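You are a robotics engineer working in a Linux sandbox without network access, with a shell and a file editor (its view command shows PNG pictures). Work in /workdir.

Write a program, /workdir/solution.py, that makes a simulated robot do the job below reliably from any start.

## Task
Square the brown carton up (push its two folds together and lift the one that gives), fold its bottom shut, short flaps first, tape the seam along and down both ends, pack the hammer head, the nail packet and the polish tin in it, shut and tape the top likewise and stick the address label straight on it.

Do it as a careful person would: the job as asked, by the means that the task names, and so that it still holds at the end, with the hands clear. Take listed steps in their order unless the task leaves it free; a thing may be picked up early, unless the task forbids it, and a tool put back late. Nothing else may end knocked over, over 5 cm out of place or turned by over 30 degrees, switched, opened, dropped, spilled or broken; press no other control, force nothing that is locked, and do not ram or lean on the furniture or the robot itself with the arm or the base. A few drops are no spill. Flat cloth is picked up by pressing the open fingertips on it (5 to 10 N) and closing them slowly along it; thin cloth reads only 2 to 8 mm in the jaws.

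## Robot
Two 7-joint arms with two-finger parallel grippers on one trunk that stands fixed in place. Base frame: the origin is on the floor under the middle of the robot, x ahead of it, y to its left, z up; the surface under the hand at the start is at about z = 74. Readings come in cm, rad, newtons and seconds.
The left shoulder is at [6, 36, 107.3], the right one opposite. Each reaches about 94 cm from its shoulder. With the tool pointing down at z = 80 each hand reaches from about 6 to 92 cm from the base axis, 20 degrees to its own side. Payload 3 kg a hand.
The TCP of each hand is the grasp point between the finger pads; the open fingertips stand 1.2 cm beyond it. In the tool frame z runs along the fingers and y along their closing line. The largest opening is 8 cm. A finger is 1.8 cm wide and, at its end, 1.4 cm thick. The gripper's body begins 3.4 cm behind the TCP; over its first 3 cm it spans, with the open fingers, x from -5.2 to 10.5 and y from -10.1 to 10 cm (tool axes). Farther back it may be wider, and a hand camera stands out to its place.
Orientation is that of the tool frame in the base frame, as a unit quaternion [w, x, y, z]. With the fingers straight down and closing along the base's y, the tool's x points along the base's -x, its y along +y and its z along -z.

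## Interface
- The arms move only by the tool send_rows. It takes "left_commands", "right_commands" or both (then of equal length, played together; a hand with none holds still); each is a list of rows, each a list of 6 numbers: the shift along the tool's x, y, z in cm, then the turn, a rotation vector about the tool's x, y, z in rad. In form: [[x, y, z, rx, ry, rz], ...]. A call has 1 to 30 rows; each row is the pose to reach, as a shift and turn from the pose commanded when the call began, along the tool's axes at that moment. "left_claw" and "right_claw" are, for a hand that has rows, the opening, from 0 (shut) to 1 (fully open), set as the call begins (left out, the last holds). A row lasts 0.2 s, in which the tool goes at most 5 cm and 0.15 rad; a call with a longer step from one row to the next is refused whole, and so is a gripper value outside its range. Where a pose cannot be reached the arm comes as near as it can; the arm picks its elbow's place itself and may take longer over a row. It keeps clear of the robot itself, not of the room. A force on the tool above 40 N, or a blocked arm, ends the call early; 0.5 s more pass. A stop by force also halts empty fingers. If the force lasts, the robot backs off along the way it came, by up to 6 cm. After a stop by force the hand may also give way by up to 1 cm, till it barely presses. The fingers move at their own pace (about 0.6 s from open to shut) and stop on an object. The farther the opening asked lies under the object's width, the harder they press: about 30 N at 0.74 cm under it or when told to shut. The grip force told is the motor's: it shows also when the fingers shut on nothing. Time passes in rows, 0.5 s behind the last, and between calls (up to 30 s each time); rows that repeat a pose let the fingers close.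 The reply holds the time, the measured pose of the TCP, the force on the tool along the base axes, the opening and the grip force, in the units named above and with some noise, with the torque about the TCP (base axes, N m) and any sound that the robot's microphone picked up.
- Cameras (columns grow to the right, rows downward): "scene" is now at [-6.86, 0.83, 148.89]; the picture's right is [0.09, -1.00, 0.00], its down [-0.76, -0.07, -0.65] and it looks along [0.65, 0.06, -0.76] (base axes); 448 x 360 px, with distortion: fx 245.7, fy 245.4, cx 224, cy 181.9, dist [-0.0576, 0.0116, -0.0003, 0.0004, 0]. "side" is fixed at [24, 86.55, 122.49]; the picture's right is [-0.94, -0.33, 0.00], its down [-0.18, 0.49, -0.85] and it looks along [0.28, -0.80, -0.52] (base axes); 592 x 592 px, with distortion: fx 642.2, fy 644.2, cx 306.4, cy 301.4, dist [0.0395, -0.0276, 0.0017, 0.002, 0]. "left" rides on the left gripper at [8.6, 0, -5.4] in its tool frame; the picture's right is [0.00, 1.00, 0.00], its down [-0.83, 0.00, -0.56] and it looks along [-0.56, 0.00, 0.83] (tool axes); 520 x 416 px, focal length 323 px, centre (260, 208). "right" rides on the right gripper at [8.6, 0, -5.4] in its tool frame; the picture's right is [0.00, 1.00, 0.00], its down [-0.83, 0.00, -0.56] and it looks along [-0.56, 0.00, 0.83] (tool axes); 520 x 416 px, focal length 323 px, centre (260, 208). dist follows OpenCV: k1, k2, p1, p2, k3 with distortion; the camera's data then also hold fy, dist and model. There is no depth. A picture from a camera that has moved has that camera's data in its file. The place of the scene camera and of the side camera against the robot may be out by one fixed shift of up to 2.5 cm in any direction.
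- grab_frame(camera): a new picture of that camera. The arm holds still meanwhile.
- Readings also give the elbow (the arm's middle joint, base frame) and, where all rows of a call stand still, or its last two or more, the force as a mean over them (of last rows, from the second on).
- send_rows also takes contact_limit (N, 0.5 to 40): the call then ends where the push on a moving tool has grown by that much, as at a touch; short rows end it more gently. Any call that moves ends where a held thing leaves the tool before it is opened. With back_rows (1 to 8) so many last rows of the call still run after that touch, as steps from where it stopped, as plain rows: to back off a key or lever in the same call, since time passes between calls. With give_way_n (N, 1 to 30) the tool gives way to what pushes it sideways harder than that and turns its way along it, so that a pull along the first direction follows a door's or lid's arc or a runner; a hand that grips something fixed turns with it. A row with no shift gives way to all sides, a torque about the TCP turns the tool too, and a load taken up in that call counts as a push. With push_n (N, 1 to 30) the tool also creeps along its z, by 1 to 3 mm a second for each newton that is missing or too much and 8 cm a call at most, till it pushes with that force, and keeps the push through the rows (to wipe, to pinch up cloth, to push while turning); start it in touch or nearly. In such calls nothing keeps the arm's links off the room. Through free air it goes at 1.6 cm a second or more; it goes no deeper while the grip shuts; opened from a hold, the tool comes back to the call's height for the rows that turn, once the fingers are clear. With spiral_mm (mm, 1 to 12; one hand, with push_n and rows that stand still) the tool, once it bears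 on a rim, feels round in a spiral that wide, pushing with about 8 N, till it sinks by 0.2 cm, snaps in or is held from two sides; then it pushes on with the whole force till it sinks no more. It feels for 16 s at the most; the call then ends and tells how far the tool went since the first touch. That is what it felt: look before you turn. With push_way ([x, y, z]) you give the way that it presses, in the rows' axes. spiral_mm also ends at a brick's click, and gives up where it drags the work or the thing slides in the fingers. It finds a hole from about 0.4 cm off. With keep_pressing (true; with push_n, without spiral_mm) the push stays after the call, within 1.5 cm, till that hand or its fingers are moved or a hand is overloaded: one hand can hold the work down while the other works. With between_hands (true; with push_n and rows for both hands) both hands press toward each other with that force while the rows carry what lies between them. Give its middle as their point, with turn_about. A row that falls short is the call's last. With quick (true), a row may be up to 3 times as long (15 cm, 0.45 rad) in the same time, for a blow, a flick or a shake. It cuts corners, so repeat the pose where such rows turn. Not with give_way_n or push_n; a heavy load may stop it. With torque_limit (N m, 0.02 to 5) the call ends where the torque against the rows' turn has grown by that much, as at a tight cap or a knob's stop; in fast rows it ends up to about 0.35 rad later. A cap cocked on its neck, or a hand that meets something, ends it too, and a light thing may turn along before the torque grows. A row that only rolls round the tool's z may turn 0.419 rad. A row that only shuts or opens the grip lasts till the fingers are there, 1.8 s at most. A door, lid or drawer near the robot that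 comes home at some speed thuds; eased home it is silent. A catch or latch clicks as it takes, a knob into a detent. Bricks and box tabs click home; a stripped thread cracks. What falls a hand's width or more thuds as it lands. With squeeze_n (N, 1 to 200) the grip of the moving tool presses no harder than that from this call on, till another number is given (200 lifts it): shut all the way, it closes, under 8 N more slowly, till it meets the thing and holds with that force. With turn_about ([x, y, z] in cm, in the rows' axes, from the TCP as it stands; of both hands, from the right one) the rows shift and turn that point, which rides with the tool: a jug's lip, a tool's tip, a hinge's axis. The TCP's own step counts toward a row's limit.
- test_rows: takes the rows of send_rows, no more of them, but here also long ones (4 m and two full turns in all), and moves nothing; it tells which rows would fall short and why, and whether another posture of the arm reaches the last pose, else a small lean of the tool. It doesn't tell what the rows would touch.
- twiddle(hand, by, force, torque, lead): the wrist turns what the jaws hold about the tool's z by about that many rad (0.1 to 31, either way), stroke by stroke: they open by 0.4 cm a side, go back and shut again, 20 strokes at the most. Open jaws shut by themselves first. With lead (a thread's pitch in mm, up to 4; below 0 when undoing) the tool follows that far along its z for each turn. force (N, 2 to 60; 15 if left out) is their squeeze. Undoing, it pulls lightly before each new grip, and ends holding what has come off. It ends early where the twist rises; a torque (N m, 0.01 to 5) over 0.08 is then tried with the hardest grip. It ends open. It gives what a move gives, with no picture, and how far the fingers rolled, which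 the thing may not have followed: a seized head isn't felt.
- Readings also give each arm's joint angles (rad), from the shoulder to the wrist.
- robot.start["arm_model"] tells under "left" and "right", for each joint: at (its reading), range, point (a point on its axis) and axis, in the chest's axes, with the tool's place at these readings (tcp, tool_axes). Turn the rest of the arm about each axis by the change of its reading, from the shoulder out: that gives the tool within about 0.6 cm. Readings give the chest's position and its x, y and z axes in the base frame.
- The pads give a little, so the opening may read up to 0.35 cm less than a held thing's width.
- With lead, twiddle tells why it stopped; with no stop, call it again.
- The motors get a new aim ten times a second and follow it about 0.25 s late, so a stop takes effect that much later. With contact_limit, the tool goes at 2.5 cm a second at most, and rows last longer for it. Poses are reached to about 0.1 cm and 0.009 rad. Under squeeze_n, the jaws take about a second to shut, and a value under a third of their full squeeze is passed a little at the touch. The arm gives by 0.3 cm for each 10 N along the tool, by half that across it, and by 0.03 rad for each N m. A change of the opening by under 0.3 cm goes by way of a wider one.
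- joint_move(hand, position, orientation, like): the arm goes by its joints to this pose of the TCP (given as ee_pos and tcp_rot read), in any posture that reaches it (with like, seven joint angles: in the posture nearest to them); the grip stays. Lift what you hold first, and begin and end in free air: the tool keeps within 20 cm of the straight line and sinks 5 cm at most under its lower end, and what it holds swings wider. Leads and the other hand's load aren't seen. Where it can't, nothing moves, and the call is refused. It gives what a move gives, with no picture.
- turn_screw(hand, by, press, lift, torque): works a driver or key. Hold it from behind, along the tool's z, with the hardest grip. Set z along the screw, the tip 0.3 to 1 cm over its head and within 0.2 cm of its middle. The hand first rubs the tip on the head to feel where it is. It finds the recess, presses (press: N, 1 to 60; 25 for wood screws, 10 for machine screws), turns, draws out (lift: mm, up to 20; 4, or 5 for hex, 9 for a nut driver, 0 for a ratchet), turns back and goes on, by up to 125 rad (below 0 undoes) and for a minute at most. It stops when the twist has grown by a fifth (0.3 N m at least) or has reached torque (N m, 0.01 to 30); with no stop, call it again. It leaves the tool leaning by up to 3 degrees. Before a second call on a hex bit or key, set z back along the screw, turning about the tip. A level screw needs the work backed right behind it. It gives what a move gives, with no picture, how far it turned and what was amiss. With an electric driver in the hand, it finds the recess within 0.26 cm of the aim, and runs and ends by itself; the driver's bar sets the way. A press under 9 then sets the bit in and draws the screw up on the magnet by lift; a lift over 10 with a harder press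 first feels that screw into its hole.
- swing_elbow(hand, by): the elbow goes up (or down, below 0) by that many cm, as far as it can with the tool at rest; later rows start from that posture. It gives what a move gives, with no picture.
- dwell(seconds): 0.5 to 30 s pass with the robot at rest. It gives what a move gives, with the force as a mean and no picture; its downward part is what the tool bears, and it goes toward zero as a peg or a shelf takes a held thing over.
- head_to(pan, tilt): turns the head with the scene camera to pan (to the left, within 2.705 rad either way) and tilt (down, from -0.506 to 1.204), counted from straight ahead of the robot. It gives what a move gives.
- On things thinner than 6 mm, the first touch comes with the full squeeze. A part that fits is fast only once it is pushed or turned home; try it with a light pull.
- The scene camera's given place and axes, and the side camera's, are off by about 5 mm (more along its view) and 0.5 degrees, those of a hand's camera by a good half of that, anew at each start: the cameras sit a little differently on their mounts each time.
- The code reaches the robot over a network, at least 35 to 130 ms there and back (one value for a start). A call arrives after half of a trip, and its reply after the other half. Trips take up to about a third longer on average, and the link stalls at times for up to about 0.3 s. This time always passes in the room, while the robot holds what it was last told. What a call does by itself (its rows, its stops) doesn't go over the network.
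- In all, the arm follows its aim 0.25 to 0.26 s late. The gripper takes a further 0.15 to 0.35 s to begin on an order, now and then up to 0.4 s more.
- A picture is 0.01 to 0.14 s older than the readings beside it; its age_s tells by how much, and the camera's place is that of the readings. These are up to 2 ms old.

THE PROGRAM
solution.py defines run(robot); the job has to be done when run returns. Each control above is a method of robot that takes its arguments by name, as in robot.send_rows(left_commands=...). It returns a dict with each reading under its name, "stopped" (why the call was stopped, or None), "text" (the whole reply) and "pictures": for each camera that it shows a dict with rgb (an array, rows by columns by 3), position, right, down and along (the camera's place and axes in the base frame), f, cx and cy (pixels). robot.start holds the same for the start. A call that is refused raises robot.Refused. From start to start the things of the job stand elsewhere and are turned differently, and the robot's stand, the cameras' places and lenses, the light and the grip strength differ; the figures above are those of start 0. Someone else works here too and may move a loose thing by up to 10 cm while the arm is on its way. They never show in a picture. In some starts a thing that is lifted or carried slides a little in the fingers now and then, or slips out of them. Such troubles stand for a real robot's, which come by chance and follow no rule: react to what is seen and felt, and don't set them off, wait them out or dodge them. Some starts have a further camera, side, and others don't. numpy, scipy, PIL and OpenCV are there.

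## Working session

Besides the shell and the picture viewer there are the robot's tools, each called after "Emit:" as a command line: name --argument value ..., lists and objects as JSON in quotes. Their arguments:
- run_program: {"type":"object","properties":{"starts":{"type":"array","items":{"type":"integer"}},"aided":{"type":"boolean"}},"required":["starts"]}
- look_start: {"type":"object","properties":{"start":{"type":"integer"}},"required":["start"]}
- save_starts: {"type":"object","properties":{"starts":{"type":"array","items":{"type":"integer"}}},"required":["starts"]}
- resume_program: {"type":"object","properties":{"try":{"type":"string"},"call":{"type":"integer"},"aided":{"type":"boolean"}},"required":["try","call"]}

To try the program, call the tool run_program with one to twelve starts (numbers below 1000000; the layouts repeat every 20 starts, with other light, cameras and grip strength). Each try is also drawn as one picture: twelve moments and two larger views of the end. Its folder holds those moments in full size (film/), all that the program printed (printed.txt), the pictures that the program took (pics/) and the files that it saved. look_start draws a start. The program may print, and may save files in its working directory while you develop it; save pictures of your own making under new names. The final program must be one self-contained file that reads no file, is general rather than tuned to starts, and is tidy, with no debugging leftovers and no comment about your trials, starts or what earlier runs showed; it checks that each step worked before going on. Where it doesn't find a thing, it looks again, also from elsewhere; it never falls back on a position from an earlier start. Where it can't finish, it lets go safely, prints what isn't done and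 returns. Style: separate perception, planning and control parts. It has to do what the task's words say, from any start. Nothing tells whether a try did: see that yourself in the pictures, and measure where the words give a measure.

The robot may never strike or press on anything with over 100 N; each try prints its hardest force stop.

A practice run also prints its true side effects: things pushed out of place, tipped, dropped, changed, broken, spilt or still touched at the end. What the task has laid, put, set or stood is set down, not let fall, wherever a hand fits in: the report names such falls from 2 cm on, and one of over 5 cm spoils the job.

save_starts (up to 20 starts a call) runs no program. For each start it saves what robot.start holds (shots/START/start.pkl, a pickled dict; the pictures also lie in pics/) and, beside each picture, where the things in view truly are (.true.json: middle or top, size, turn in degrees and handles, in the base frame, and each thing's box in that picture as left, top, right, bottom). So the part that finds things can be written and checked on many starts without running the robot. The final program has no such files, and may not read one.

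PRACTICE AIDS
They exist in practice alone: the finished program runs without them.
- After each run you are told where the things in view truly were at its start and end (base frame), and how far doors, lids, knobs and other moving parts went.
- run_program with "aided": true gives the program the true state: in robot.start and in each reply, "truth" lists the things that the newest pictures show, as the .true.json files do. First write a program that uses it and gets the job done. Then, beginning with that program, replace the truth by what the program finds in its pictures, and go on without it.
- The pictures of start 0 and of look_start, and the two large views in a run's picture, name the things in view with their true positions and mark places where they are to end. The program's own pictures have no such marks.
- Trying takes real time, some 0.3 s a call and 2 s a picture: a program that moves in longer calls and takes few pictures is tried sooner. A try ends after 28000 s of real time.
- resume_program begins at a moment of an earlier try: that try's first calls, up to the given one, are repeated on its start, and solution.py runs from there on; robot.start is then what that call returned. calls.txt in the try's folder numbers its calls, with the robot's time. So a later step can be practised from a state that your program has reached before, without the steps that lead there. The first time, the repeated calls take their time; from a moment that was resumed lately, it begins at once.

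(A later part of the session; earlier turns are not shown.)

```bash
cd /workdir && cat src/a_geometry.py src/b_models.py
```

```text
"""Square up, tape, fill, shut and label a carton with two arms.

Lengths are in cm, forces in N, and angles in degrees unless a name says otherwise. A pose is a pair
(position of the TCP, matrix whose columns are the tool's axes). The parts of this file are geometry,
models, perception, planning, control and the job itself.
"""
import contextlib
import itertools
from dataclasses import dataclass, replace

import cv2
import numpy as np
from scipy import optimize
from scipy.spatial import ConvexHull
from scipy.spatial.transform import Rotation

# ======================================================================================================
# Geometry
# ======================================================================================================

EX, EY, EZ = np.eye(3)
SIDE = {'left': 1, 'right': -1}
TIP_REACH = 1.2         # the fingertips stand this far beyond the TCP
TIP_HALF = 0.9          # half a finger's width
FINGER = 1.4            # a finger's thickness
FULL_OPENING = 8.0


def vec(*values):
    return np.array(values, float)


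def unit(v):
    return np.asarray(v, float) / np.linalg.norm(v, axis=-1, keepdims=True)


def sin(degrees):
    return np.sin(np.radians(degrees))


def cos(degrees):
    return np.cos(np.radians(degrees))


def bearing(v):
    return np.degrees(np.arctan2(v[1], v[0]))


def wrap(degrees, period=360.0):
    """The equivalent angle nearest to zero."""
    return (degrees + period / 2) % period - period / 2


def rot(axis, degrees):
    return Rotation.from_rotvec(np.radians(degrees) * np.asarray(axis, float)).as_matrix()


def rotation_between(first, second):
    """Rotation vector (rad), in the first orientation's axes, that leads to the second."""
    return Rotation.from_matrix(first.T @ second).as_rotvec()


def tool_axes(z, x):
    z = unit(z)
    x = unit(x - z * (x @ z))
    return np.column_stack([x, np.cross(z, x), z])


def upright(yaw=0.0):
    """Fingers straight down; at yaw 0 they close along y and the camera is on the robot's side."""
    return rot(EZ, yaw) @ tool_axes(-EZ, -EX)


def lean(toward, degrees, camera_ahead):
    """Fingers tilted from the vertical toward a level direction, closing across that direction."""
    x = toward * cos(degrees) + EZ * sin(degrees)
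    return tool_axes(toward * sin(degrees) - EZ * cos(degrees), x if camera_ahead else -x)


def tilt_and_yaw(axes):
    """The tilt (rotation vector, degrees) and the yaw for which axes = rot(tilt, 1) @ upright(yaw)."""
    across = np.cross(-EZ, axes[:, 2])
    size = np.linalg.norm(across)
    tilt = across / (size + 1e-12) * np.degrees(np.arctan2(size, -axes[2, 2]))
    return tilt, bearing(-rot(tilt, -1.0) @ axes[:, 0])


def tip_at(point, axes, edge=0.0, reach=TIP_REACH):
    """Pose that puts the fingertips' middle, or their edge at tool x = edge, at a point."""
    return np.asarray(point, float) - axes @ vec(edge, 0, reach), axes


def shifted(pose, by):
    return pose[0] + np.asarray(by, float), pose[1]


def between(first, second, share):
    turn = Rotation.from_rotvec(share * rotation_between(first[1], second[1])).as_matrix()
    return first[0] + (second[0] - first[0]) * share, first[1] @ turn


def steps_needed(first, second, step, swing):
    """The number of steps from one pose to another, if none is longer than a step (cm) or a swing (rad)."""
    distance, turn = np.linalg.norm(second[0] - first[0]), np.linalg.norm(rotation_between(first[1], second[1]))
    return int(np.ceil(max(distance / step, turn / swing) - 1e-6))


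def filled_in(way, step, swing):
    return way[:1] + [between(*pair, share) for pair in zip(way, way[1:])
                      for share in np.linspace(0, 1, 1 + steps_needed(*pair, step, swing))[1:]]


def together(*moments):
    """Each hand's list of poses, from moments that give a pose by hand."""
    return {hand: [moment[hand] for moment in moments] for hand in moments[0]}


@dataclass(frozen=True, eq=False)
class Frame:
    """A place and a turn about the vertical."""
    origin: np.ndarray
    yaw: float = 0.0

    @property
    def axes(self):
        c, s = cos(self.yaw), sin(self.yaw)
        return np.array([[c, -s, 0], [s, c, 0], [0, 0, 1]])

    def to_base(self, points):
        return self.origin + np.asarray(points, float) @ self.axes.T

    def to_local(self, points):
        return (np.asarray(points, float) - self.origin) @ self.axes

    def pose(self, local):
        return self.to_base(local[0]), self.axes @ local[1]

    def local_pose(self, pose):
        return self.to_local(pose[0]), self.axes.T @ pose[1]

    def place(self, parts):
        return [self.to_base(part) for part in parts]

    def moved(self, by=(0, 0, 0), turn=0.0):
        return Frame(self.to_base(by), self.yaw + turn)

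    def toward(self, other, share):
        return Frame(self.origin + (other.origin - self.origin) * share, self.yaw + (other.yaw - self.yaw) * share)

    def nearest_turn(self, other, period):
        """This frame, turned by whole periods to come nearest to another."""
        return Frame(self.origin, other.yaw + wrap(self.yaw - other.yaw, period))

    def gap(self, other):
        return np.linalg.norm((other.origin - self.origin)[:2])


BASE = Frame(np.zeros(3))


# ======================================================================================================
# Models: a part is the corners of a convex solid, in a frame that stands on the table under its thing
# ======================================================================================================

TABLE_HEIGHT = 74.0
SHOULDER = {hand: vec(6, 36 * side, 107.3) for hand, side in SIDE.items()}
CAMERA_AT, CAMERA_TILT = vec(8.6, 0, -5.4), 34.2


def box(xs, ys, zs):
    return np.array(list(itertools.product(xs, ys, zs)), float)


def prism(outline, zs):
    return np.array([(x, y, z) for x, y in outline for z in zs], float)


def cylinder(x, y, radius, zs):
    return prism([(x + radius * cos(a), y + radius * sin(a)) for a in range(0, 360, 15)], zs)


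PEDESTALS = [cylinder(*shoulder[:2], 14, (TABLE_HEIGHT, shoulder[2] + 15)) for shoulder in SHOULDER.values()]


def hand_boxes(opening):
    """Fingers, body, motor, camera and wrist, in the tool frame."""
    inner = opening / 2
    fingers = [box((-TIP_HALF, TIP_HALF), (side * inner, side * (inner + thickness)), zs)
               for side in (1, -1) for thickness, zs in ((FINGER, (-1, TIP_REACH)), (2.9, (-3.4, -1)))]
    return fingers + [box((-2.7, 2.7), (-10.2, 10.2), (-10, -3.4)), box((-5.2, -2.7), (-1.7, 1.7), (-7.8, -4.2)),
                      box((4.0, 11.2), (-2.2, 2.2), (-8, -4.7)), box((-4.2, 4.2), (-4.2, 4.2), (-20, -10.5))]


def hand_parts(pose, opening):
    return [pose[0] + part @ pose[1].T for part in hand_boxes(opening)]


class Arm:
    """Foretells the joints of an arm, which follow the tool with the least turning, for many cases at once."""

    EASY = vec(0.0, -0.3, 0.0, 2.3, 0.0, 1.05, -0.7)
    LEVER = 30.0            # cm that a radian of the tool's turn counts for
    STRETCHED = 0.8         # rad of the elbow, below which the arm is too straight to be guided well
    WRIST_RADIUS = 6.0

    def __init__(self, model, chest):
        self.rest, self.range = vec(*model['at']), np.array(model['range'])
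        self.range[3, 0] = self.STRETCHED
        self.points, self.axes = np.array(model['point']) + chest, unit(model['axis'])
        self.tool = vec(*model['tcp']) + chest, np.array(model['tool_axes']).T

    def rehearse(self, frames, way):
        """For a way given in each of some frames: the least room (rad) that the joints keep, and the wrist's places."""
        origins, turns = np.array([frame.origin for frame in frames]), np.array([frame.axes for frame in frames])
        heading = bearing((origins + turns @ way[0][0] - self.points[0]).T)
        yaw = tilt_and_yaw(way[0][1])[1] + np.array([frame.yaw for frame in frames])
        joints = np.tile(self.EASY, (len(frames), 1))
        joints[:, [0, 6]] = np.radians([heading, heading - yaw]).T * self.axes[0, 2]
        joints[:, 6] = self.EASY[6] + wrap(joints[:, 6] - self.EASY[6], 2 * np.pi)
        room, wrists = np.full(len(frames), np.inf), []
        for position, axes in filled_in(way, 4.0, 0.15):
            joints, wrist, arrived = self._follow(joints, origins + turns @ position, turns @ axes, 8 if wrists else 30)
            free = np.minimum(joints - self.range[:, 0], self.range[:, 1] - joints).min(axis=1)
            room = np.minimum(room, np.where(arrived, free, -1.0))
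            wrists.append(wrist)
        return room, np.array(wrists)

    def _follow(self, joints, positions, axes, steps):
        """The joints and the wrist after some steps toward poses, and whether the tool is there."""
        joints, wrist, away = joints.copy(), np.zeros((len(joints), 3)), np.ones(len(joints), bool)
        while steps and away.any():
            position, turn, jacobian, wrist[away] = self._chain(joints[away])
            twist = Rotation.from_matrix(axes[away] @ turn.transpose(0, 2, 1)).as_rotvec()
            error = np.hstack([positions[away] - position, self.LEVER * twist])
            pull = np.linalg.solve(jacobian @ jacobian.transpose(0, 2, 1) + 2 * np.eye(6), error[:, :, None])
            change = (jacobian.transpose(0, 2, 1) @ pull)[:, :, 0]
            joints[away] += change * 0.2 / np.maximum(np.abs(change).max(axis=1, keepdims=True), 0.2)
            away[away] = np.linalg.norm(error, axis=1) > 0.25
            steps -= 1
        return joints, wrist, ~away

    def _chain(self, joints):
        """The TCP, the tool's axes, the Jacobian and the wrist."""
        turn, shift, points, axes = np.tile(np.eye(3), (len(joints), 1, 1)), 0, [], []
        for point, axis, angles in zip(self.points, self.axes, (joints - self.rest).T):
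            points.append(turn @ point + shift)
            axes.append(turn @ axis)
            turn = turn @ Rotation.from_rotvec(angles[:, None] * axis).as_matrix()
            shift = points[-1] - turn @ point
        position, axes = turn @ self.tool[0] + shift, np.stack(axes, axis=2)
        levers = np.cross(axes, position[:, :, None] - np.stack(points, axis=2), axis=1)
        return position, turn @ self.tool[1], np.concatenate([levers, self.LEVER * axes], axis=1), points[5]


@dataclass(frozen=True, eq=False)
class Thing:
    name: str
    colour: str
    parts: tuple            # the parts that show this colour
    period: int             # the turn after which it looks the same
    others: tuple = ()

    @property
    def bulk(self):
        return self.parts + self.others

    @property
    def size(self):
        return np.vstack(self.parts).max(axis=0) - np.vstack(self.parts).min(axis=0) * (1, 1, 0)


HAMMER = Thing('hammer head', 'grey', (prism([(-4.75, -1.5), (1.4, -1.5), (4.75, -0.35), (4.75, 0.35), (1.4, 1.5), (-4.75, 1.5)], (0, 3)),), 360)
PACKET = Thing('nail packet', 'blue', (box((-4, 4), (-2.25, 2.25), (0, 2.8)),), 180)
TIN = Thing('polish tin', 'red', (cylinder(0, 0, 2.7, (0, 3.2)),), 1)
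GUN = Thing('tape gun', 'red', (box((-15.3, -2.5), (-2.75, -0.65), (1.8, 4.3)), cylinder(3.7, 0.95, 3.65, (5.2, 5.55))), 360,
            (cylinder(3.7, 0.95, 5.35, (0.5, 5.5)), box((-3.5, 8.5), (-3.5, 2.5), (0, 0.5)), box((8.5, 15.4), (-6.3, -1.0), (0, 5.8))))


def tumbled_gun(roll, pitch):
    """The gun as it may lie after a fall, with the middle of its tape over the origin."""
    handle, hub, tape, plate, nose = (part @ (rot(EY, -pitch) @ rot(EX, roll)).T for part in GUN.bulk)
    origin = vec(*tape.mean(axis=0)[:2], np.vstack([handle, hub, tape])[:, 2].min())
    return replace(GUN, parts=(handle - origin, tape - origin), others=(plate - origin, nose - origin))


FLIPPED, ON_TAPE, ON_ROLLER = tumbled_gun(180, 3.5), tumbled_gun(-90, 21), tumbled_gun(90, 7)
FALLEN, FLAT_POSTURES = (FLIPPED, ON_TAPE, ON_ROLLER), (GUN, FLIPPED)
FEEDER = Thing('label feeder', 'grey', (box((-5.3, 5.7), (-5.9, 5.9), (0, 7.4)),), 90, (box((-8.4, -5), (-4, 4), (6.8, 7.5)),))
LABEL = Thing('address label', 'white', (box((-4.55, 4.55), (-2.9, 2.9), (0, 0.01)),), 180)
LEAFLET = Thing('leaflet', 'white', (np.array([(x, y, z) for x, z in ((0, 0.5), (16, 28.5), (20, 0)) for y in (-20.6, 20.6)]),), 360)
ITEMS = (HAMMER, PACKET, TIN)

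FEEDER_TOP, LABEL_ON_FEEDER = 7.5, -3.75
GUN_HANDLE = 2.2
# The hand leans back until its camera lies on the handle, since the gun would sag that far in a weak grip.
GUN_GRIP = vec(-4.0, -1.7, 2.15), rot(EY, -13.5) @ upright()
FLIPPED_GRIP = vec(-16.6, 2.65, 2.0), upright()
ROLLER, ROLLER_RADIUS = vec(14.15, -5.05, 2.9), 1.2

# The carton. Flat or lying, its frame has x along the folds, the bottom toward -x and the short upper panel toward +y.
# Standing, x runs along the seam. A flap's angle is 0 in line with its wall and 90 when shut.
LENGTH, WIDTH, FLAP, CARD = 20.0, 14.0, 7.0, 0.35
END, FLANK = LENGTH / 2 + CARD, WIDTH / 2 + CARD
TUBE_HALF, FLAT_HALF = 11.6, (LENGTH + WIDTH) / 2
FLAT = Thing('brown carton', 'card', (box((-TUBE_HALF, TUBE_HALF), (-3, FLAT_HALF), (0, 0.35)),
                                      box((-TUBE_HALF, TUBE_HALF), (-FLAT_HALF, 3), (0.9, 1.25)),
                                      box((-11.2, 11.2), (-FLAT_HALF, FLAT_HALF), (0.2, 0.9))), 180)


OPEN, SPREAD, AJAR, SHUT = (0, 0, 0), (-95, -95, 0), (50, 50, 88), (90, 90, 90)
LYING_STATES = ((4,), (30,), (60,), (84,))


@dataclass(frozen=True)
class Stance:
    """Heights on the standing carton."""
    middle: float
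    short_hinge: float
    long_hinge: float
    top: float


BOTTOM_UP, UPRIGHT = (Stance(middle, middle + 4.22, middle + 4.62, middle + 4.75) for middle in (TUBE_HALF, 4.75))


def flap_axes(outward, angle):
    """Direction from a flap's hinge to its edge, and the normal of its outer face."""
    return EZ * cos(angle) - outward * sin(angle), outward * cos(angle) + EZ * sin(angle)


@dataclass(frozen=True, eq=False)
class Carton:
    """The opened carton: lying (no stance; bends = angle of its walls) or standing (bends = left, right, short flaps)."""
    frame: Frame
    bends: tuple
    stance: Stance = None

    @property
    def bulk(self):
        """Lying, the carton counts as one solid; standing, as its walls and the flaps on top of them."""
        if self.stance is None:
            run, rise = WIDTH * cos(self.bends[0]) / 2, WIDTH * sin(self.bends[0]) + 0.7
            return self.frame.place([np.vstack([box((-11.4, 11.4), (shift - 10.25, shift + 10.25), (z,)) for shift, z in ((run, 0), (-run, rise))])])
        boards = []
        for outward, apart, span, hinge, bend in (
                *[(side * EY, WIDTH, LENGTH, self.stance.long_hinge, bend) for side, bend in zip((1, -1), self.bends)],
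                *[(side * EX, LENGTH, WIDTH - CARD, self.stance.short_hinge, self.bends[2]) for side in (1, -1)]):
            for angle, reach, extra in ((0, -hinge, CARD), (bend, FLAP, 0)):
                along, normal = flap_axes(outward, angle)
                corners = box((0, reach), (0, CARD), (-span / 2 - extra, span / 2 + extra)) @ np.array([along, normal, np.cross(EZ, outward)])
                boards.append(corners + outward * apart / 2 + EZ * hinge)
        return self.frame.place(boards)
```

```bash
cd /workdir && cat src/c_perception.py
```

```text
# ======================================================================================================
# Perception
# ======================================================================================================

@dataclass(frozen=True)
class View:
    """A hand camera's picture with the camera's place; the columns of axes are its right, down and along."""
    hand: str
    rgb: np.ndarray
    position: np.ndarray
    axes: np.ndarray
    focal: float
    centre: np.ndarray
    tint: np.ndarray = None     # log of red/green, green/blue and brightness, each against the table's
    valid: np.ndarray = None    # pixels that the fingers do not hide

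    @staticmethod
    def of(hand, picture):
        axes = np.column_stack([picture[name] for name in ('right', 'down', 'along')])
        return View(hand, picture['rgb'], vec(*picture['position']), Rotation.from_matrix(axes).as_matrix(),
                    picture['f'], vec(picture['cx'], picture['cy']) - 0.5)

    def remounted(self, mount):
        """The view with its camera shifted (cm) and turned (degrees) in its own axes."""
        return replace(self, position=self.position + self.axes @ mount[:3], axes=self.axes @ rot(mount[3:], 1.0))

    def project(self, points):
        local = (points - self.position) @ self.axes
        return self.centre + self.focal * local[..., :2] / np.maximum(local[..., 2:], 1.0)

    def rays(self, pixels):
        return unit(np.column_stack([(pixels - self.centre) / self.focal, np.ones(len(pixels))]) @ self.axes.T)

    def sample(self, image, points):
        """Values of an image where points (rows by columns by 3) are seen; zero outside the picture."""
        pixels = self.project(points).astype(np.float32)
        return cv2.remap(image.astype(np.float32), pixels[..., 0], pixels[..., 1], cv2.INTER_LINEAR)


def finger_free(shape):
    """Mask of the pixels that the open fingers leave free."""
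    rows, columns = np.indices(shape[:2]) / vec(*shape[:2])[:, None, None]
    return ((rows < 0.66) | (np.abs(columns - 0.5) < 0.19)).astype(np.float32)


def calibrate_mounts(views, table):
    """Shift and turn of each hand's camera on its mount, such that features seen twice line up."""
    sift = cv2.SIFT_create(nfeatures=1500, contrastThreshold=0.012)
    features = [sift.detectAndCompute(cv2.cvtColor(view.rgb, cv2.COLOR_RGB2GRAY), finger_free(view.rgb.shape).astype(np.uint8))
                for view in views]
    pairs = []
    for (i, (points_i, marks_i)), (j, (points_j, marks_j)) in itertools.combinations(enumerate(features), 2):
        if min(len(points_i), len(points_j)) < 2:
            continue
        matches = [m for m, second in cv2.BFMatcher().knnMatch(marks_i, marks_j, k=2) if m.distance < 0.8 * second.distance]
        if matches:
            pairs.append((i, j, np.array([points_i[m.queryIdx].pt for m in matches]) - 0.25,
                          np.array([points_j[m.trainIdx].pt for m in matches]) - 0.25))

    def misses(mounts):
        """For each match, by how much its two rays miss each other and at what height."""
        moved = [view.remounted(mounts[:6] if view.hand == 'left' else mounts[6:]) for view in views]
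        gaps, heights = [], []
        for i, j, pixels_i, pixels_j in pairs:
            first, second, offset = moved[i].rays(pixels_i), moved[j].rays(pixels_j), moved[j].position - moved[i].position
            normal = np.cross(first, second)
            size = np.linalg.norm(normal, axis=1) + 1e-9
            gaps.append(normal @ offset / size)
            heights.append(moved[i].position[2] + first[:, 2] * np.sum(np.cross(offset, second) * normal, axis=1) / size ** 2)
        return np.concatenate(gaps), np.concatenate(heights) - table

    mounts = np.zeros(12)
    if pairs:
        gaps, heights = misses(mounts)
        good = (np.abs(gaps) < 1.5) & (heights > -2.5) & (heights < 30)
        for scale in (0.3, 0.1, 0.05):
            mounts = optimize.least_squares(lambda m: np.r_[misses(m)[0][good], 0.15 * m], mounts, loss='cauchy', f_scale=scale).x
    return {'left': mounts[:6], 'right': mounts[6:]}


def log_colours(rgb):
    red, green, blue = np.log(cv2.GaussianBlur(rgb.astype(np.float32), (0, 0), 1.0) + 6).transpose(2, 0, 1)
    return np.dstack([red - green, green - blue, (red + green + blue) / 3])


def table_colour(views, table):
    """Log colour of the bare table: of the brown that one camera's views show there, the part that is less yellow than card."""
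    ahead = np.dstack([*np.meshgrid(np.arange(45.0, 65), np.arange(-50.0, 60)), np.full((110, 20), table)])
    colours = np.vstack([view.sample(log_colours(view.rgb), ahead)[view.sample(finger_free(view.rgb.shape), ahead) > 0.99]
                         for view in views])
    brown = colours[np.abs(colours[:, 0] - np.median(colours[:, 0])) < 0.07]
    return np.median(brown[np.abs(brown[:, 1] - np.percentile(brown[:, 1], 20)) < 0.04], axis=0)


class Cameras:
    """Knows how the hand cameras sit on their mounts and how the table looks to each."""

    def __init__(self, views, table):
        self.mounts = calibrate_mounts(views, table)
        self.table_colour = {hand: table_colour([view for view in views if view.hand == hand], table) for hand in SIDE}

    def develop(self, view):
        return replace(view.remounted(self.mounts[view.hand]), valid=finger_free(view.rgb.shape),
                       tint=log_colours(view.rgb) - self.table_colour[view.hand])


def ramp(values, against, certain):
    """Evidence that goes from -1 at one value to 1 at the other."""
    return np.clip(2 * (values - against) / (certain - against) - 1, -1, 1)


def evidence(view, colour):
    """How much each pixel speaks for a colour, from -1 to 1."""
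    redness, yellowness, lightness = view.tint.transpose(2, 0, 1)
    warmth = redness + yellowness
    grey = ramp(warmth, -0.06, -0.25)
    if colour == 'blue':
        values = np.minimum(grey, cv2.dilate(ramp(warmth, -0.56, -0.72), np.ones((61, 61))))
    elif colour == 'white':
        values = cv2.morphologyEx(np.minimum(grey, ramp(lightness, 0.0, 0.5)), cv2.MORPH_CLOSE, np.ones((9, 9)))
    else:
        values = {'grey': grey, 'wood': np.minimum(-grey, ramp(lightness, -1.2, -0.8)),
                  'red': ramp(redness - yellowness, 0.15, 0.45), 'card': ramp(yellowness, 0.015, 0.08),
                  'any': ramp(np.hypot(redness, yellowness), 0.06, 0.18)}[colour]
    return cv2.GaussianBlur(values.astype(np.float32), (0, 0), 1.2)


def fill_parts(shape, outlines):
    """Mask of the convex hulls of some sets of pixels."""
    mask = np.zeros(shape, np.uint8)
    for pixels in outlines:
        cv2.fillConvexPoly(mask, cv2.convexHull(np.rint(16 * np.clip(pixels, -2000, 2500)).astype(np.int32)), 1, shift=4)
    return mask


def silhouette(view, parts):
    return fill_parts(view.rgb.shape[:2], [view.project(part) for part in parts])


CELL = 0.5
PLAN = np.dstack(np.meshgrid(np.arange(10, 115, CELL), np.arange(-70, 85, CELL)))


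def within(frame, reach):
    """The plan's cells near a frame."""
    return np.linalg.norm(PLAN - frame.origin[:2], axis=2) < reach


def on_table(table):
    """The plan's cells well inside the table's outline."""
    return cv2.erode(fill_parts(PLAN.shape[:2], [(table[:, 0] - PLAN[0, 0]) / CELL]), np.ones((9, 9))) > 0


def climb(score, guess, steps):
    """The parameters, from a guess on, at which a score is highest."""
    simplex = guess + np.vstack([np.zeros(len(guess)), np.diag(steps)])
    return optimize.minimize(lambda p: -score(p), guess, method='Nelder-Mead',
                             options={'initial_simplex': simplex, 'xatol': 0.02, 'fatol': np.inf, 'maxfev': 50 * len(guess)}).x


class Search:
    """Looks for a shape of one colour in some views. Known parts are disregarded; screens may hide the shape or lie behind it."""

    def __init__(self, views, colour, known=(), screens=()):
        self.views, self.weights, self.maps = views, [], []
        for view in views:
            values = evidence(view, colour)
            ignored = silhouette(view, known) | silhouette(view, screens) & (values < 0)
            self.weights.append(view.valid * (1 - cv2.dilate(ignored, np.ones((5, 5)))))
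            self.maps.append(values * self.weights[-1])

    def at(self, points):
        """The evidence at points (rows by columns by 3); zero where no view shows them."""
        total = sum(view.sample(values, points) for view, values in zip(self.views, self.maps))
        return total / (0.3 + sum(view.sample(weight, points) for view, weight in zip(self.views, self.weights)))

    def plan(self, height):
        return self.at(np.dstack([PLAN, np.full(PLAN.shape[:2], height)])).astype(np.float32)

    def spots(self, parts, height, yaws, allowed):
        """For each yaw, the (x, y, yaw) among the allowed cells at which the parts' footprint stands out most at a height, and by how much."""
        plan = self.plan(height)
        reach = int(np.linalg.norm(np.vstack(parts)[:, :2], axis=1).max() / CELL) + 5
        for yaw in yaws:
            inside = fill_parts((2 * reach + 1,) * 2, [(part @ rot(EZ, yaw).T)[:, :2] / CELL + reach for part in parts]).astype(np.float32)
            around = cv2.dilate(inside, np.ones((9, 9))) - inside
            response = np.where(allowed, cv2.filter2D(plan, -1, inside / inside.sum() - around / around.sum()), -9)
            yield vec(*PLAN[np.unravel_index(response.argmax(), response.shape)], yaw), response.max()

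    def score(self, parts):
        return sum(np.vdot(silhouette(view, parts), values) for view, values in zip(self.views, self.maps))

    def fit(self, model, guess, steps):
        """The parameters, from a guess on, at which a model's silhouette covers the most evidence."""
        for share in (1.0, 0.4, 0.15):
            guess = climb(lambda p: self.score(model(p)), guess, share * vec(*steps))
        return guess

    def contrast(self, parts):
        """Mean evidence inside the silhouette less that around it: near 2 for a perfect match."""
        sums = np.zeros((2, 2))
        for view, values, weight in zip(self.views, self.maps, self.weights):
            inside = silhouette(view, parts)
            for k, mask in enumerate((inside, cv2.dilate(inside, np.ones((21, 21))) - inside)):
                sums[k] += np.vdot(mask, values), np.vdot(mask, weight)
        inside, around = sums[:, 0] / (sums[:, 1] + 100)
        return inside - around


BOX_EDGES = np.array([(k, k | bit) for k in range(8) for bit in (1, 2, 4) if not k & bit])


def edge_pieces(boxes):
    """The first and the second ends of short pieces of some boxes' edges."""
    ends, shares = np.array(boxes)[:, BOX_EDGES].reshape(-1, 1, 2, 3), np.linspace(0.04, 0.96, 11)[:, None]
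    points = ends[:, :, 0] + shares * (ends[:, :, 1] - ends[:, :, 0])
    return np.stack([points[:, :-1], points[:, 1:]]).reshape(2, -1, 3)


def hidden(points, eye, boxes):
    """Which points some boxes hide from an eye."""
    covered = np.zeros(len(points), bool)
    for corners in boxes:
        inverse = np.linalg.inv(corners[[4, 2, 1]] - corners[0])
        crossings = (vec(0.01, 0.99)[:, None, None] - (eye - corners[0]) @ inverse) / ((points - eye) @ inverse + 1e-9)
        covered |= crossings.min(axis=0).max(axis=1) < np.minimum(crossings.max(axis=0).min(axis=1), 1)
    return covered


class Edges:
    """Tells how well the edges of some boxes, near a first place, lie on steps of brightness in views blurred by some pixels."""

    def __init__(self, views, boxes, known, blur):
        middles = edge_pieces(boxes).mean(axis=0)
        self.views = views
        self.slopes = [17 * np.hypot(blur, 1) * np.dstack(np.gradient(cv2.GaussianBlur(view.tint @ (0, -1, 1), (0, 0), blur))) for view in views]
        self.seen = [(view.sample(view.valid, middles[None])[0] > 0.99) & ~hidden(middles, view.position, [*boxes, *known]) for view in views]

    def score(self, boxes):
        """The share of the visible edges' length that shows."""
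        pieces, shown, total = edge_pieces(boxes), 0, 1
        for view, slopes, seen in zip(self.views, self.slopes, self.seen):
            if seen.any():
                runs, slope = np.subtract(*view.project(pieces[:, seen])), view.sample(slopes, pieces[:, seen].mean(axis=0)[None])[0]
                lengths = np.linalg.norm(runs, axis=1) + 1e-6
                shown += lengths @ np.tanh(np.abs((slope * runs) @ (1, -1)) / lengths)
                total += lengths.sum()
        return shown / total


GOOD_CONTRAST, GOOD_CARTON = 0.95, 0.65


def level_frame(parameters, level):
    return Frame(vec(*parameters[:2], level), wrap(parameters[2]))


def find_thing(thing, views, level, known, allowed):
    """The frame of a thing that stands on a level among the allowed cells, or None."""
    def model(parameters):
        return level_frame(parameters, level).place(thing.parts)

    def promise(parameters, response):
        return search.score(model(parameters)) * max(search.contrast(model(parameters)), 0.01) * max(response, 0.01)

    search = Search(views, thing.colour, known)
    height, yaws = (0, range(-30, 31, 10)) if thing is LEAFLET else (thing.size[2], range(0, thing.period, 8))
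    guess, _ = max(search.spots(thing.parts, level + height, yaws, allowed), key=lambda spot: promise(*spot))
    found = search.fit(model, guess, (1, 1, 5))
    frame = level_frame(found, level)
    return frame if search.contrast(model(found)) > GOOD_CONTRAST and np.any(allowed & within(frame, CELL)) else None


def find_table(views, level):
    """Outline (x, y) of the part of the table that the views show."""
    wood = cv2.morphologyEx((Search(views, 'wood').plan(level) > 0.4).astype(np.uint8), cv2.MORPH_OPEN, np.ones((7, 7)))
    _, patches, stats, _ = cv2.connectedComponentsWithStats(wood)
    largest = (patches == 1 + stats[1:, cv2.CC_STAT_AREA].argmax()).astype(np.uint8)
    without_overhangs = cv2.morphologyEx(largest, cv2.MORPH_OPEN, np.ones((41, 1)))
    return cv2.convexHull(PLAN[without_overhangs > 0].astype(np.float32))


def find_feeder(views, level, known, allowed):
    """The feeder's frame, with x along its label and away from the label's free end, or None."""
    body = find_thing(FEEDER, views, level, known, allowed)
    label = body and find_thing(LABEL, views, level + FEEDER_TOP, (), within(body, 6))
    if not label:
        return None
    yaw = label.yaw if label.to_local(body.origin)[0] > 0 else wrap(label.yaw + 180)
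    return Frame(label.origin, yaw).moved((-LABEL_ON_FEEDER, 0, -FEEDER_TOP))


def find_dropped_gun(postures, views, level, known, known_red, table):
    """In which of some postures the gun lies, and its frame, or None. Its red handle tells where it is, and its outline the rest."""
    views = [replace(view, valid=view.valid * silhouette(view, [prism(table[:, 0], (level, level + 3))])) for view in views]
    red, outline = Search(views, 'red', known_red, known), Search(views, 'any', known)

    def score(posture, parameters):
        parts = level_frame(parameters, level).place(posture.bulk)
        return red.score(parts[:1]) + outline.score(parts)

    def fit(posture, handle):
        guess = vec(*handle.to_base(-posture.parts[0].mean(axis=0))[:2], handle.yaw)
        return posture, climb(lambda p: score(posture, p), guess, (1, 1, 5))

    spots = red.spots([GUN.parts[0] - GUN.parts[0].mean(axis=0)], level + 3, range(0, 180, 6), True)
    handle = level_frame(max(spots, key=lambda spot: spot[1])[0], level)
    fits = [fit(posture, handle.moved(turn=turn)) for posture in postures for turn in (0, 180)]
    posture, found = max(fits, key=lambda fitted: score(*fitted))
    frame = level_frame(found, level)
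    return (posture, frame) if red.contrast(frame.place(posture.parts[:1])) > GOOD_CONTRAST else None


def find_flat(views, level, known, allowed, last=None):
    """The flat carton's frame, or None. Its last frame, or else the slots between its upper flaps, tell its ends apart."""
    frame = find_thing(FLAT, views, level, known, allowed)
    if frame is None:
        return None

    def slot_darkness(candidate):
        strips = candidate.to_base(box(np.r_[-10.5:-5.4:0.5, 5.5:10.6:0.5], np.arange(1.5, 4.6, 0.15), (1.0,)).reshape(22, -1, 3))
        seen = [view.sample(view.tint[..., 2], strips).mean(axis=0) for view in views if view.sample(view.valid, strips).min() > 0.99]
        return np.mean([np.median(profile) - profile.min() for profile in seen]) if seen else 0.0

    frame = frame.nearest_turn(last, 180) if last else max((frame, Frame(frame.origin, wrap(frame.yaw + 180))), key=slot_darkness)
    search = Search(views, FLAT.colour, known)
    return level_frame(search.fit(lambda p: level_frame(p, level).place(FLAT.parts), vec(*frame.origin[:2], frame.yaw), (0.4, 0.4, 2)), level)


def fit_carton(views, guess, known):
    """The opened carton near a guess, and how well it fits. Its colour tells roughly where it is, and its edges exactly."""
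    search, loose = Search(views, 'card', known), () if guess.bends == SHUT else guess.bends

    def carton(parameters):
        return replace(guess, frame=level_frame(parameters, guess.frame.origin[2]), bends=tuple(parameters[3:]) or guess.bends)

    def sharpened(parameters):
        def merit(p):
            return edges.score(carton(p).bulk) - 0.0015 * np.abs(p[3:] - loose).sum()

        for blur in (5, 2.5, 1):
            edges = Edges(views, carton(parameters).bulk, known, blur)
            parameters = climb(merit, parameters, blur * np.r_[0.15, 0.15, 0.7, [3] * len(loose)])
        return merit(parameters), carton(parameters)

    place = vec(*guess.frame.origin[:2], guess.frame.yaw)
    rough = np.r_[search.fit(lambda p: carton(p).bulk, place, (3, 3, 8)), loose]
    starts = np.r_[place, loose], rough, search.fit(lambda p: carton(p).bulk, rough, (0.7, 0.7, 3) + (15,) * len(loose))
    merit, found = max(map(sharpened, starts), key=lambda fit: fit[0])
    return merit + 0.15 * search.contrast(found.bulk), found


def has_lid(views, carton):
    """Whether the top of a standing carton is bright all over, with no sight of the shade inside."""
    top = carton.frame.to_base(box(range(-7, 8), range(-4, 5), (carton.stance.top,))[None])
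    return all(np.percentile(view.sample(view.tint[..., 2], top), 10) > -0.4 for view in views[:2])


def find_carton(views, guesses, known):
    """The opened carton in whichever of some states fits best, or None; in doubt, the first state."""
    def likelihood(fit):
        lid = 0 if fit[1].bends != SHUT else 1 if has_lid(views, fit[1]) else -1
        return fit[0] + 0.03 * (fit is fits[0]) + 0.2 * lid

    fits = [fit_carton(views, guess, known) for guess in guesses]
    merit, found = max(fits, key=likelihood)
    return found if merit > GOOD_CARTON else None


def coloured_area(views, colour, frame, half_length, half_width):
    """The area (square cm) that shows a colour in a level rectangle around a frame."""
    xs, ys = (np.arange(-half, half + 0.1, CELL) for half in (half_length, half_width))
    return CELL ** 2 * np.sum(Search(views, colour).at(frame.to_base(box(xs, ys, (0,)).reshape(len(xs), -1, 3))) > 0.3)


def shows_tape(view, middle, across):
    """At which of some points on a strip's middle line a view shows it unlike the card on both sides: redder, or glaring."""
    points = middle[:, None] + np.outer((-1.5, -0.8, 0.8, 1.5, -4.2, -3.4, 3.4, 4.2), across)
    tints = view.sample(view.tint, points)
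    unlike = tints[:, :4].mean(axis=1) - tints[:, 4:].mean(axis=1)
    return (view.sample(view.valid, points).min(axis=1) > 0.99) & (np.linalg.norm(unlike, axis=1) > 0.07) & (unlike[:, 0] > -0.02)


def taped_share(views, carton, end):
    """The share of the seam (0), or of its leg down the far (1) or the near (-1) end, that is seen to be taped."""
    frame, top = carton.frame, carton.stance.top
    strip = box((end * END,), (0,), top - np.arange(0.5, 3.9, 0.25)) if end else box(np.arange(-9.5, 9.6, 0.5), (0,), (top,))
    return np.any([shows_tape(view, frame.to_base(strip), frame.axes[:, 1]) for view in views], axis=0).mean()
```

```bash
cd /workdir && sed -n 1,300p src/d_planning.py
```

```text
# ======================================================================================================
# Planning: poses in the carton's frame, unless a function says otherwise
# ======================================================================================================

LYING_PLACE, STANDING_PLACE = vec(0, -3, 0), vec(4, -3, 0)      # from where the carton lay flat
HEADROOM, CARRY_HEIGHT = 9.0, 15.0
# Viewpoints for both hands: x, y from the middle, z, heading, tilt.
SURVEY = ((42, 26, 46, 0, 0), (48, 22, 46, 0, 12), (44, 30, 42, 55, 36), (66, 28, 45, 105, 25))
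SECOND_SURVEY = ((44, 46, 44, 10, 14), (62, 42, 46, 20, 22), (40, 21, 50, 25, 22))
PACKING = {HAMMER: (3.5, 2.7, 0), PACKET: (3.3, -2.0, 0), TIN: (-4.0, -0.5, 180)}   # x, y and yaw of the hand


def viewpoint(eye, heading, tilt):
    """Pose that puts the hand's camera at eye, looking toward a heading at a tilt from the vertical."""
    axes = rot(EZ, heading) @ rot(EY, CAMERA_TILT - tilt) @ upright()
    return np.asarray(eye, float) - axes @ CAMERA_AT, axes


def survey_poses(x, aside, z, heading, tilt):
    return {hand: viewpoint((x, side * aside, z), -side * heading, tilt) for hand, side in SIDE.items()}


def lookout_frame(site):
    return Frame(np.maximum(site.origin, (47, -np.inf, 0)))


def lookout_poses():
    """Two views from opposite corners that show all four walls."""
    return {hand: viewpoint(eye, bearing(-eye), 42) for hand, eye in (('left', vec(-9, 24, 37)), ('right', vec(13, -24, 37)))}


def end_viewpoints(stance):
    """The left hand's view of the far end and the right hand's view of the near end."""
    eyes = {hand: vec(21 * side, 17 * side, stance.top + 19) for hand, side in SIDE.items()}
    return {hand: viewpoint(eyes[hand], bearing(END * SIDE[hand] * EX - eyes[hand]), tilt) for hand, tilt in (('left', 22), ('right', 36))}


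def easiest_yaw(hand, pose):
    """The yaw at which the wrist is in the middle of its range, for a pose's place and tilt (base frame)."""
    return bearing(pose[0] - SHOULDER[hand]) - SIDE[hand] * np.interp(np.linalg.norm(tilt_and_yaw(pose[1])[0]), (20, 55), (43, -10))


def wrist_turn(hand, pose):
    return wrap(tilt_and_yaw(pose[1])[1] - easiest_yaw(hand, pose))


def travel_way(hand, start, goal, height):
    """Poses (base frame) up to a height, across with the wrist turning within its range, and down to the goal."""
    ends = [vec(*pose[0][:2], max(pose[0][2], height)) for pose in (start, goal)]
    tilts = [tilt_and_yaw(pose[1])[0] for pose in (start, goal)]
    yaws = [easiest_yaw(hand, pose) + wrist_turn(hand, pose) for pose in (start, goal)]

    def blend(pair, share):
        return pair[0] + (pair[1] - pair[0]) * share

    return [(blend(ends, t), rot(blend(tilts, t), 1.0) @ upright(blend(yaws, t))) for t in (0, 1 / 3, 2 / 3, 1)] + [goal]


# ---- squaring up

OPENING = np.array([
    # wall angle, tilt of the lower wall, its shift, left lean, right lean, how far the fold lies up the right fingers, squeeze
    (7, 0, 0, 8, -4, 0.5, 0.72), (14, 0, 0, 8, -2, 0.6, 0.6), (24, 0, 0, 8, 0, 0.7, 0.28), (30, 0, 0, 8, 0, 0.75, 0.22), (32, 0, -7, 8, 0, 0.75, 0.2),
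    (50, 0, -10, 25, 0, 0.75, 0.15), (65, 0, -10, 45, 0, 0.9, 0.1), (80, 0, -10, 48, 0, 2, 0.1),
    (100, 18, -10, 60, 0, 2, 0.1), (134, 38.4, -10, 73, 13, 2, 0.1)])
FOLD_GIVE = 0.042       # cm that each hand and fold give for a newton
EASING = np.array([OPENING[-1], (101, 16, -10, 65, 5, 2, 0), (85, 10, -10, 60, 0, 2, 0)])


def fold_grip(gap, lift=0.0):
    """Fingertips at the flat carton's two folds, a gap from each."""
    return {'left': tip_at((0, FLAT_HALF + gap, 0.42 + lift), lean(-EY, 8, True), TIP_HALF),
            'right': tip_at((0, -FLAT_HALF - gap, 0.35 + lift), lean(EY, -4, False), -TIP_HALF)}


def opening_poses(angle, tilt, shift, left_lean, right_lean, lag, squeeze):
    rise = angle - tilt
    along, normal = vec(0, -cos(rise), sin(rise)), vec(0, sin(rise), cos(rise))
    lower_fold = vec(0, FLAT_HALF - LENGTH + shift, 0.38)
    left_fold, right_fold = lower_fold + LENGTH * vec(0, cos(tilt), sin(tilt)), lower_fold + WIDTH * along
    raised = 2 * TIP_HALF * sin(min(left_lean, 48)) - np.interp(angle, (7, 24), (0.22, 0.05))
    on_wall = max((raised - CARD * cos(rise)) / sin(rise), 0) * along + CARD * normal
    return {'left': tip_at(left_fold + vec(0, on_wall[1] - squeeze, raised), lean(-EY, left_lean, True), TIP_HALF),
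            'right': tip_at(right_fold + vec(0, squeeze - CARD * sin(rise), 0), lean(EY, right_lean, False), -TIP_HALF, TIP_REACH - lag)}


def reopening_keys(angle, middle):
    """The keys for a carton that lies part open, with its middle at some y."""
    first = vec(*[np.interp(angle, OPENING[:, 0], column) for column in OPENING.T])
    first[2] = middle - WIDTH / 2 * (1 - cos(angle))
    return np.vstack([first, OPENING[OPENING[:, 0] > angle + 3]])


def opening_way(keys):
    moments = []
    for first, second in zip(keys, keys[1:]):
        count = int(max(np.abs(second - first)[[0, 2, 3]] / (2, 1, 4))) + 1
        moments += [opening_poses(*key) for key in np.linspace(first, second, count + 1)[1:]]
    return together(*moments)


# ---- turning the carton over between the hands

def standing_grip(share, gap):
    """Fingertips on the short walls, from the carton's middle, at a share of the quarter turn that stands it up."""
    turn = rot(EY, 90 * share)
    return {hand: tip_at(turn @ vec(-1.8, side * (END + gap), 2.2), turn @ rot(EY, -43) @ lean(-side * EY, 58, True), TIP_HALF)
            for hand, side in SIDE.items()}


def overturning_grip(share, gap):
    """Fingertips on the long walls, from the carton's middle, at a share of the half turn; they roll on the walls to stay off the table."""
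    turn, tilt = rot(EY, 180 * share), np.interp(share, (0, 0.2, 0.8, 1), (36, 72, 108, 128))
    edge = TIP_HALF * np.sign(tilt - 90)
    return {hand: tip_at(turn @ vec(0, side * (FLANK + gap), -1.3 - edge), turn @ lean(-side * EY, tilt, False), edge)
            for hand, side in SIDE.items()}


def held_at(frame, grip):
    return {hand: frame.pose(pose) for hand, pose in grip.items()}


def flap_pinch(height):
    """The left hand astride the long flap on its side."""
    return vec(0, WIDTH / 2 + CARD / 2, BOTTOM_UP.long_hinge + height), upright()


# ---- folding flaps; reach is the contact's distance from the hinge

def on_flap(hinge, outward, angle, reach, axes, corners, face=1):
    """Pose in which the foremost of some fingertip corners (tool frame) touches a flap's outer (1) or inner (-1) face."""
    along, normal = flap_axes(outward, angle)
    corners = np.asarray(corners, float) @ axes.T
    depth = (CARD if face > 0 else 0) - face * (face * corners @ normal).min()
    return hinge + along * (reach - corners.mean(axis=0) @ along) + normal * depth, axes


TIP_EDGES = ((TIP_HALF, 0, TIP_REACH), (-TIP_HALF, 0, TIP_REACH))


def short_flap_poses(stance, angle, reach):
    """Each open hand folds a short flap with its inner finger: the bottom's with the seam across, the top's with it ahead."""
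    poses = {}
    for hand, side in SIDE.items():
        outward, camera, tilt = (side * EX, side * EY, 5) if stance is UPRIGHT else (-side * EX, -EY, 15)
        axes = tool_axes(-outward * sin(tilt) - EZ * cos(tilt), camera)
        inner_tip = [(0, -np.sign(axes[:, 1] @ outward) * y, TIP_REACH) for y in (FULL_OPENING / 2, FULL_OPENING / 2 + FINGER)]
        poses[hand] = on_flap(outward * LENGTH / 2 + EZ * stance.short_hinge, outward, angle, reach, axes, inner_tip)
    return poses


def long_hinge(stance, side, x=0.0):
    return vec(x, side * WIDTH / 2, stance.long_hinge)


def long_flap_poses(stance, angle, reach):
    """Both hands fold the long flaps near the far end, which leaves room for the left hand to straddle the seam."""
    return {hand: on_flap(long_hinge(stance, side, x), side * EY, angle, reach, lean(-side * EY, tilt, False), TIP_EDGES)
            for hand, side, x, tilt in (('left', 1, 2, 30), ('right', -1, 7.5, 45))}


def splaying_poses(angle, reach):
    tilt = np.interp(angle, (-120, -30), (10, 25))
    return {hand: on_flap(long_hinge(UPRIGHT, side), side * EY, angle, reach, lean(-side * EY, tilt, False), TIP_EDGES, -1)
            for hand, side in SIDE.items()}


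def raising_poses(angle, reach):
    """The fingers wedge themselves under the spread flaps' edges and lean over as these rise."""
    tilt, upper_side = np.interp(angle, (-85, -40), (32, 55)), [(TIP_HALF, 0, TIP_REACH), (TIP_HALF, 0, TIP_REACH - 2)]
    return {hand: on_flap(long_hinge(UPRIGHT, side), side * EY, angle, reach, lean(-side * EY, tilt, True), upper_side)
            for hand, side in SIDE.items()}


def holding_pose(height):
    """The open left hand reaches over its spread flap, with a finger on each short top flap."""
    return tip_at((0, 3.6, UPRIGHT.short_hinge + height), lean(-EY, 18, False), TIP_HALF)


FOLDING_DRIFT = (0, 0.6, 0), -3.5    # folding the long flaps takes the empty carton back from this shift and turn
STRADDLE_OPENING = 6.4


def straddling_pose(stance, angle, reach):
    """The left hand folds its flap with the outer finger, so that the other finger comes down across the seam."""
    return on_flap(long_hinge(stance, 1, -7), EY, angle, reach, lean(EX, 6, False), [(TIP_HALF, STRADDLE_OPENING / 2, TIP_REACH)])


def steadying_way(stance):
    """The left hand goes from astride the seam to a place on the lid beside the tape's way."""
    beside = tip_at((0, 5.6, stance.top), lean(-EY, 58, True), -TIP_HALF)
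    astride = straddling_pose(stance, 90, 3.8)
    return [shifted(astride, by) for by in ((0, 0, 2), (0, 6, 2))] + [shifted(beside, by) for by in ((-6, 2, 2.5), (0, 0, 1.5), (0, 0, 0.4))]


# ---- taping

HANGING = np.column_stack([-EZ, EX, -EY])       # the gun's axes at tilt 0
FAR_TILT, TOP_TILT, EDGE_TILT, NEAR_TILT = 0.0, -5.0, -48.0, -68.0
TAPE_PRESSURE, MOST_GIVE, MOST_TWIST = 4.9, 1.0, 27.0
SLIDE = 0.022           # cm that the gun slides along its handle for each degree by which it is twisted in the fingers


@dataclass(frozen=True)
class Seat:
    """How the gun sits in the fingers: how far it has slid out of them, and how far the hand is turned on past it."""
    slid: float = 0.0
    twist: float = 0.0

    def lever(self, tilt):
        """From the TCP to the roller; at tilt 0 the gun hangs straight down, and above 0 its handle leans toward +x."""
        return rot(EY, tilt) @ HANGING @ (ROLLER + self.slid * EX - GUN_GRIP[0])

    def pose(self, x, z, tilt, y=0.0):
        """The hand's pose that puts the roller at (x, y, z)."""
        return vec(x, y, z) - self.lever(tilt), rot(EY, tilt + self.twist) @ HANGING @ GUN_GRIP[1]

    def roller(self, pose):
        """The (x, z, tilt) of the roller for a pose of the hand."""
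        tilt = -bearing(pose[1][[0, 2], 1]) - self.twist
        return *(pose[0] + self.lever(tilt))[[0, 2]], tilt


def roller_give(tilt):
    """How far (cm per N) the roller gives to an end wall: the wrist twists under the gun's lever."""
    return 0.03 + 0.12 * cos(tilt + 10) ** 2


def leg_end(stance):
    """Height at which the tape begins and ends; the two seams' legs do not meet."""
    return stance.top - 4.4


def taping_keys(stance):
    """The outline of the roller's way as (x, z, tilt, y): in from the right, down the far end, over the top, down the near end, out."""
    x, top, low = END + ROLLER_RADIUS, stance.top, leg_end(stance)
    return [(3, top + 4, -10, -26), (x + 1.2, top + 4, FAR_TILT, -12), (x + 1.2, top + 2, FAR_TILT), (x + 1.2, low, FAR_TILT),
            (x, top + 1, TOP_TILT), (5, top + 1, TOP_TILT), (-END, top + 1, EDGE_TILT),
            (-x - 0.8, top, NEAR_TILT), (-x, low, NEAR_TILT), (-x - 1, low, -35),
            (-x - 2.5, low, -35), (-x - 2.5, top + 3, -30), (4, top + 4, -20, -4)]


def cutting_key(wall, z, tilt):
    """The gun tipped up on the near wall, with whichever of roller and blade is foremost on it."""
    return wall - max(ROLLER_RADIUS, 2.55 * cos(tilt) + 1.05 * sin(tilt)), z, tilt


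# ---- labelling

LABEL_PLACE = vec(0, 3.7, UPRIGHT.top)
LABEL_PITCH, LABEL_ASIDE = 42.0, 1.2


def label_axes(pitch):
    """The left hand holding the label's end from behind and from the left, the label pointing along +x and down by a pitch."""
    return rot(EY, pitch) @ tool_axes(EX * cos(50) - EY * sin(50), -EY * cos(50) - EX * sin(50))


def label_scoop():
    """In the feeder's frame: the open fingers around the label's end, and the shut ones with that end bent up."""
    along, normal = rot(EY, LABEL_PITCH) @ EX, rot(EY, LABEL_PITCH) @ EZ
    held = vec(LABEL_ON_FEEDER - 1.5, LABEL_ASIDE, FEEDER_TOP) - 2.86 * along
    return (held - 1.2 * normal + 0.65 * along, label_axes(LABEL_PITCH)), (held, label_axes(LABEL_PITCH))


def label_laying_pose(behind, above):
    """The left hand, behind and above the place of the label's far end."""
    return LABEL_PLACE + vec(4.5 - behind, LABEL_ASIDE, above), label_axes(45)


def label_pinning_pose(height):
    return tip_at(LABEL_PLACE + vec(3.1, -1.2, height), lean(EY, 25, False), TIP_HALF)


# ---- keeping clear

AMPLE_ROOM = 2.5
DRAG_OPENING = 0.6
# The hand is always rolled a little, so that one finger bears; two would jam.
DRAG_TILTS = ((7, 0, 0), (-7, 0, 0), (7, 16, 0), (-7, 30, 0), (25, 0, 0), (-25, 0, 0), (7, -30, 0), (40, 0, 0), (-40, 0, 0), (7, 50, 0), (-7, -50, 0))


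def cloud(parts, spacing=1.4):
    """Points that fill the upright boxes around some parts."""
    return np.vstack([box(*[np.linspace(low, high, 2 + int((high - low) / spacing)) for low, high in zip(part.min(axis=0), part.max(axis=0))])
                      for part in parts])


def hand_points(pose, opening):
    return pose[0] + cloud(hand_boxes(opening)) @ pose[1].T


def thinned(points):
    return np.unique(np.round(points / 0.7), axis=0) * 0.7


class Obstacles:
    """Tells how far points keep from some parts."""
```

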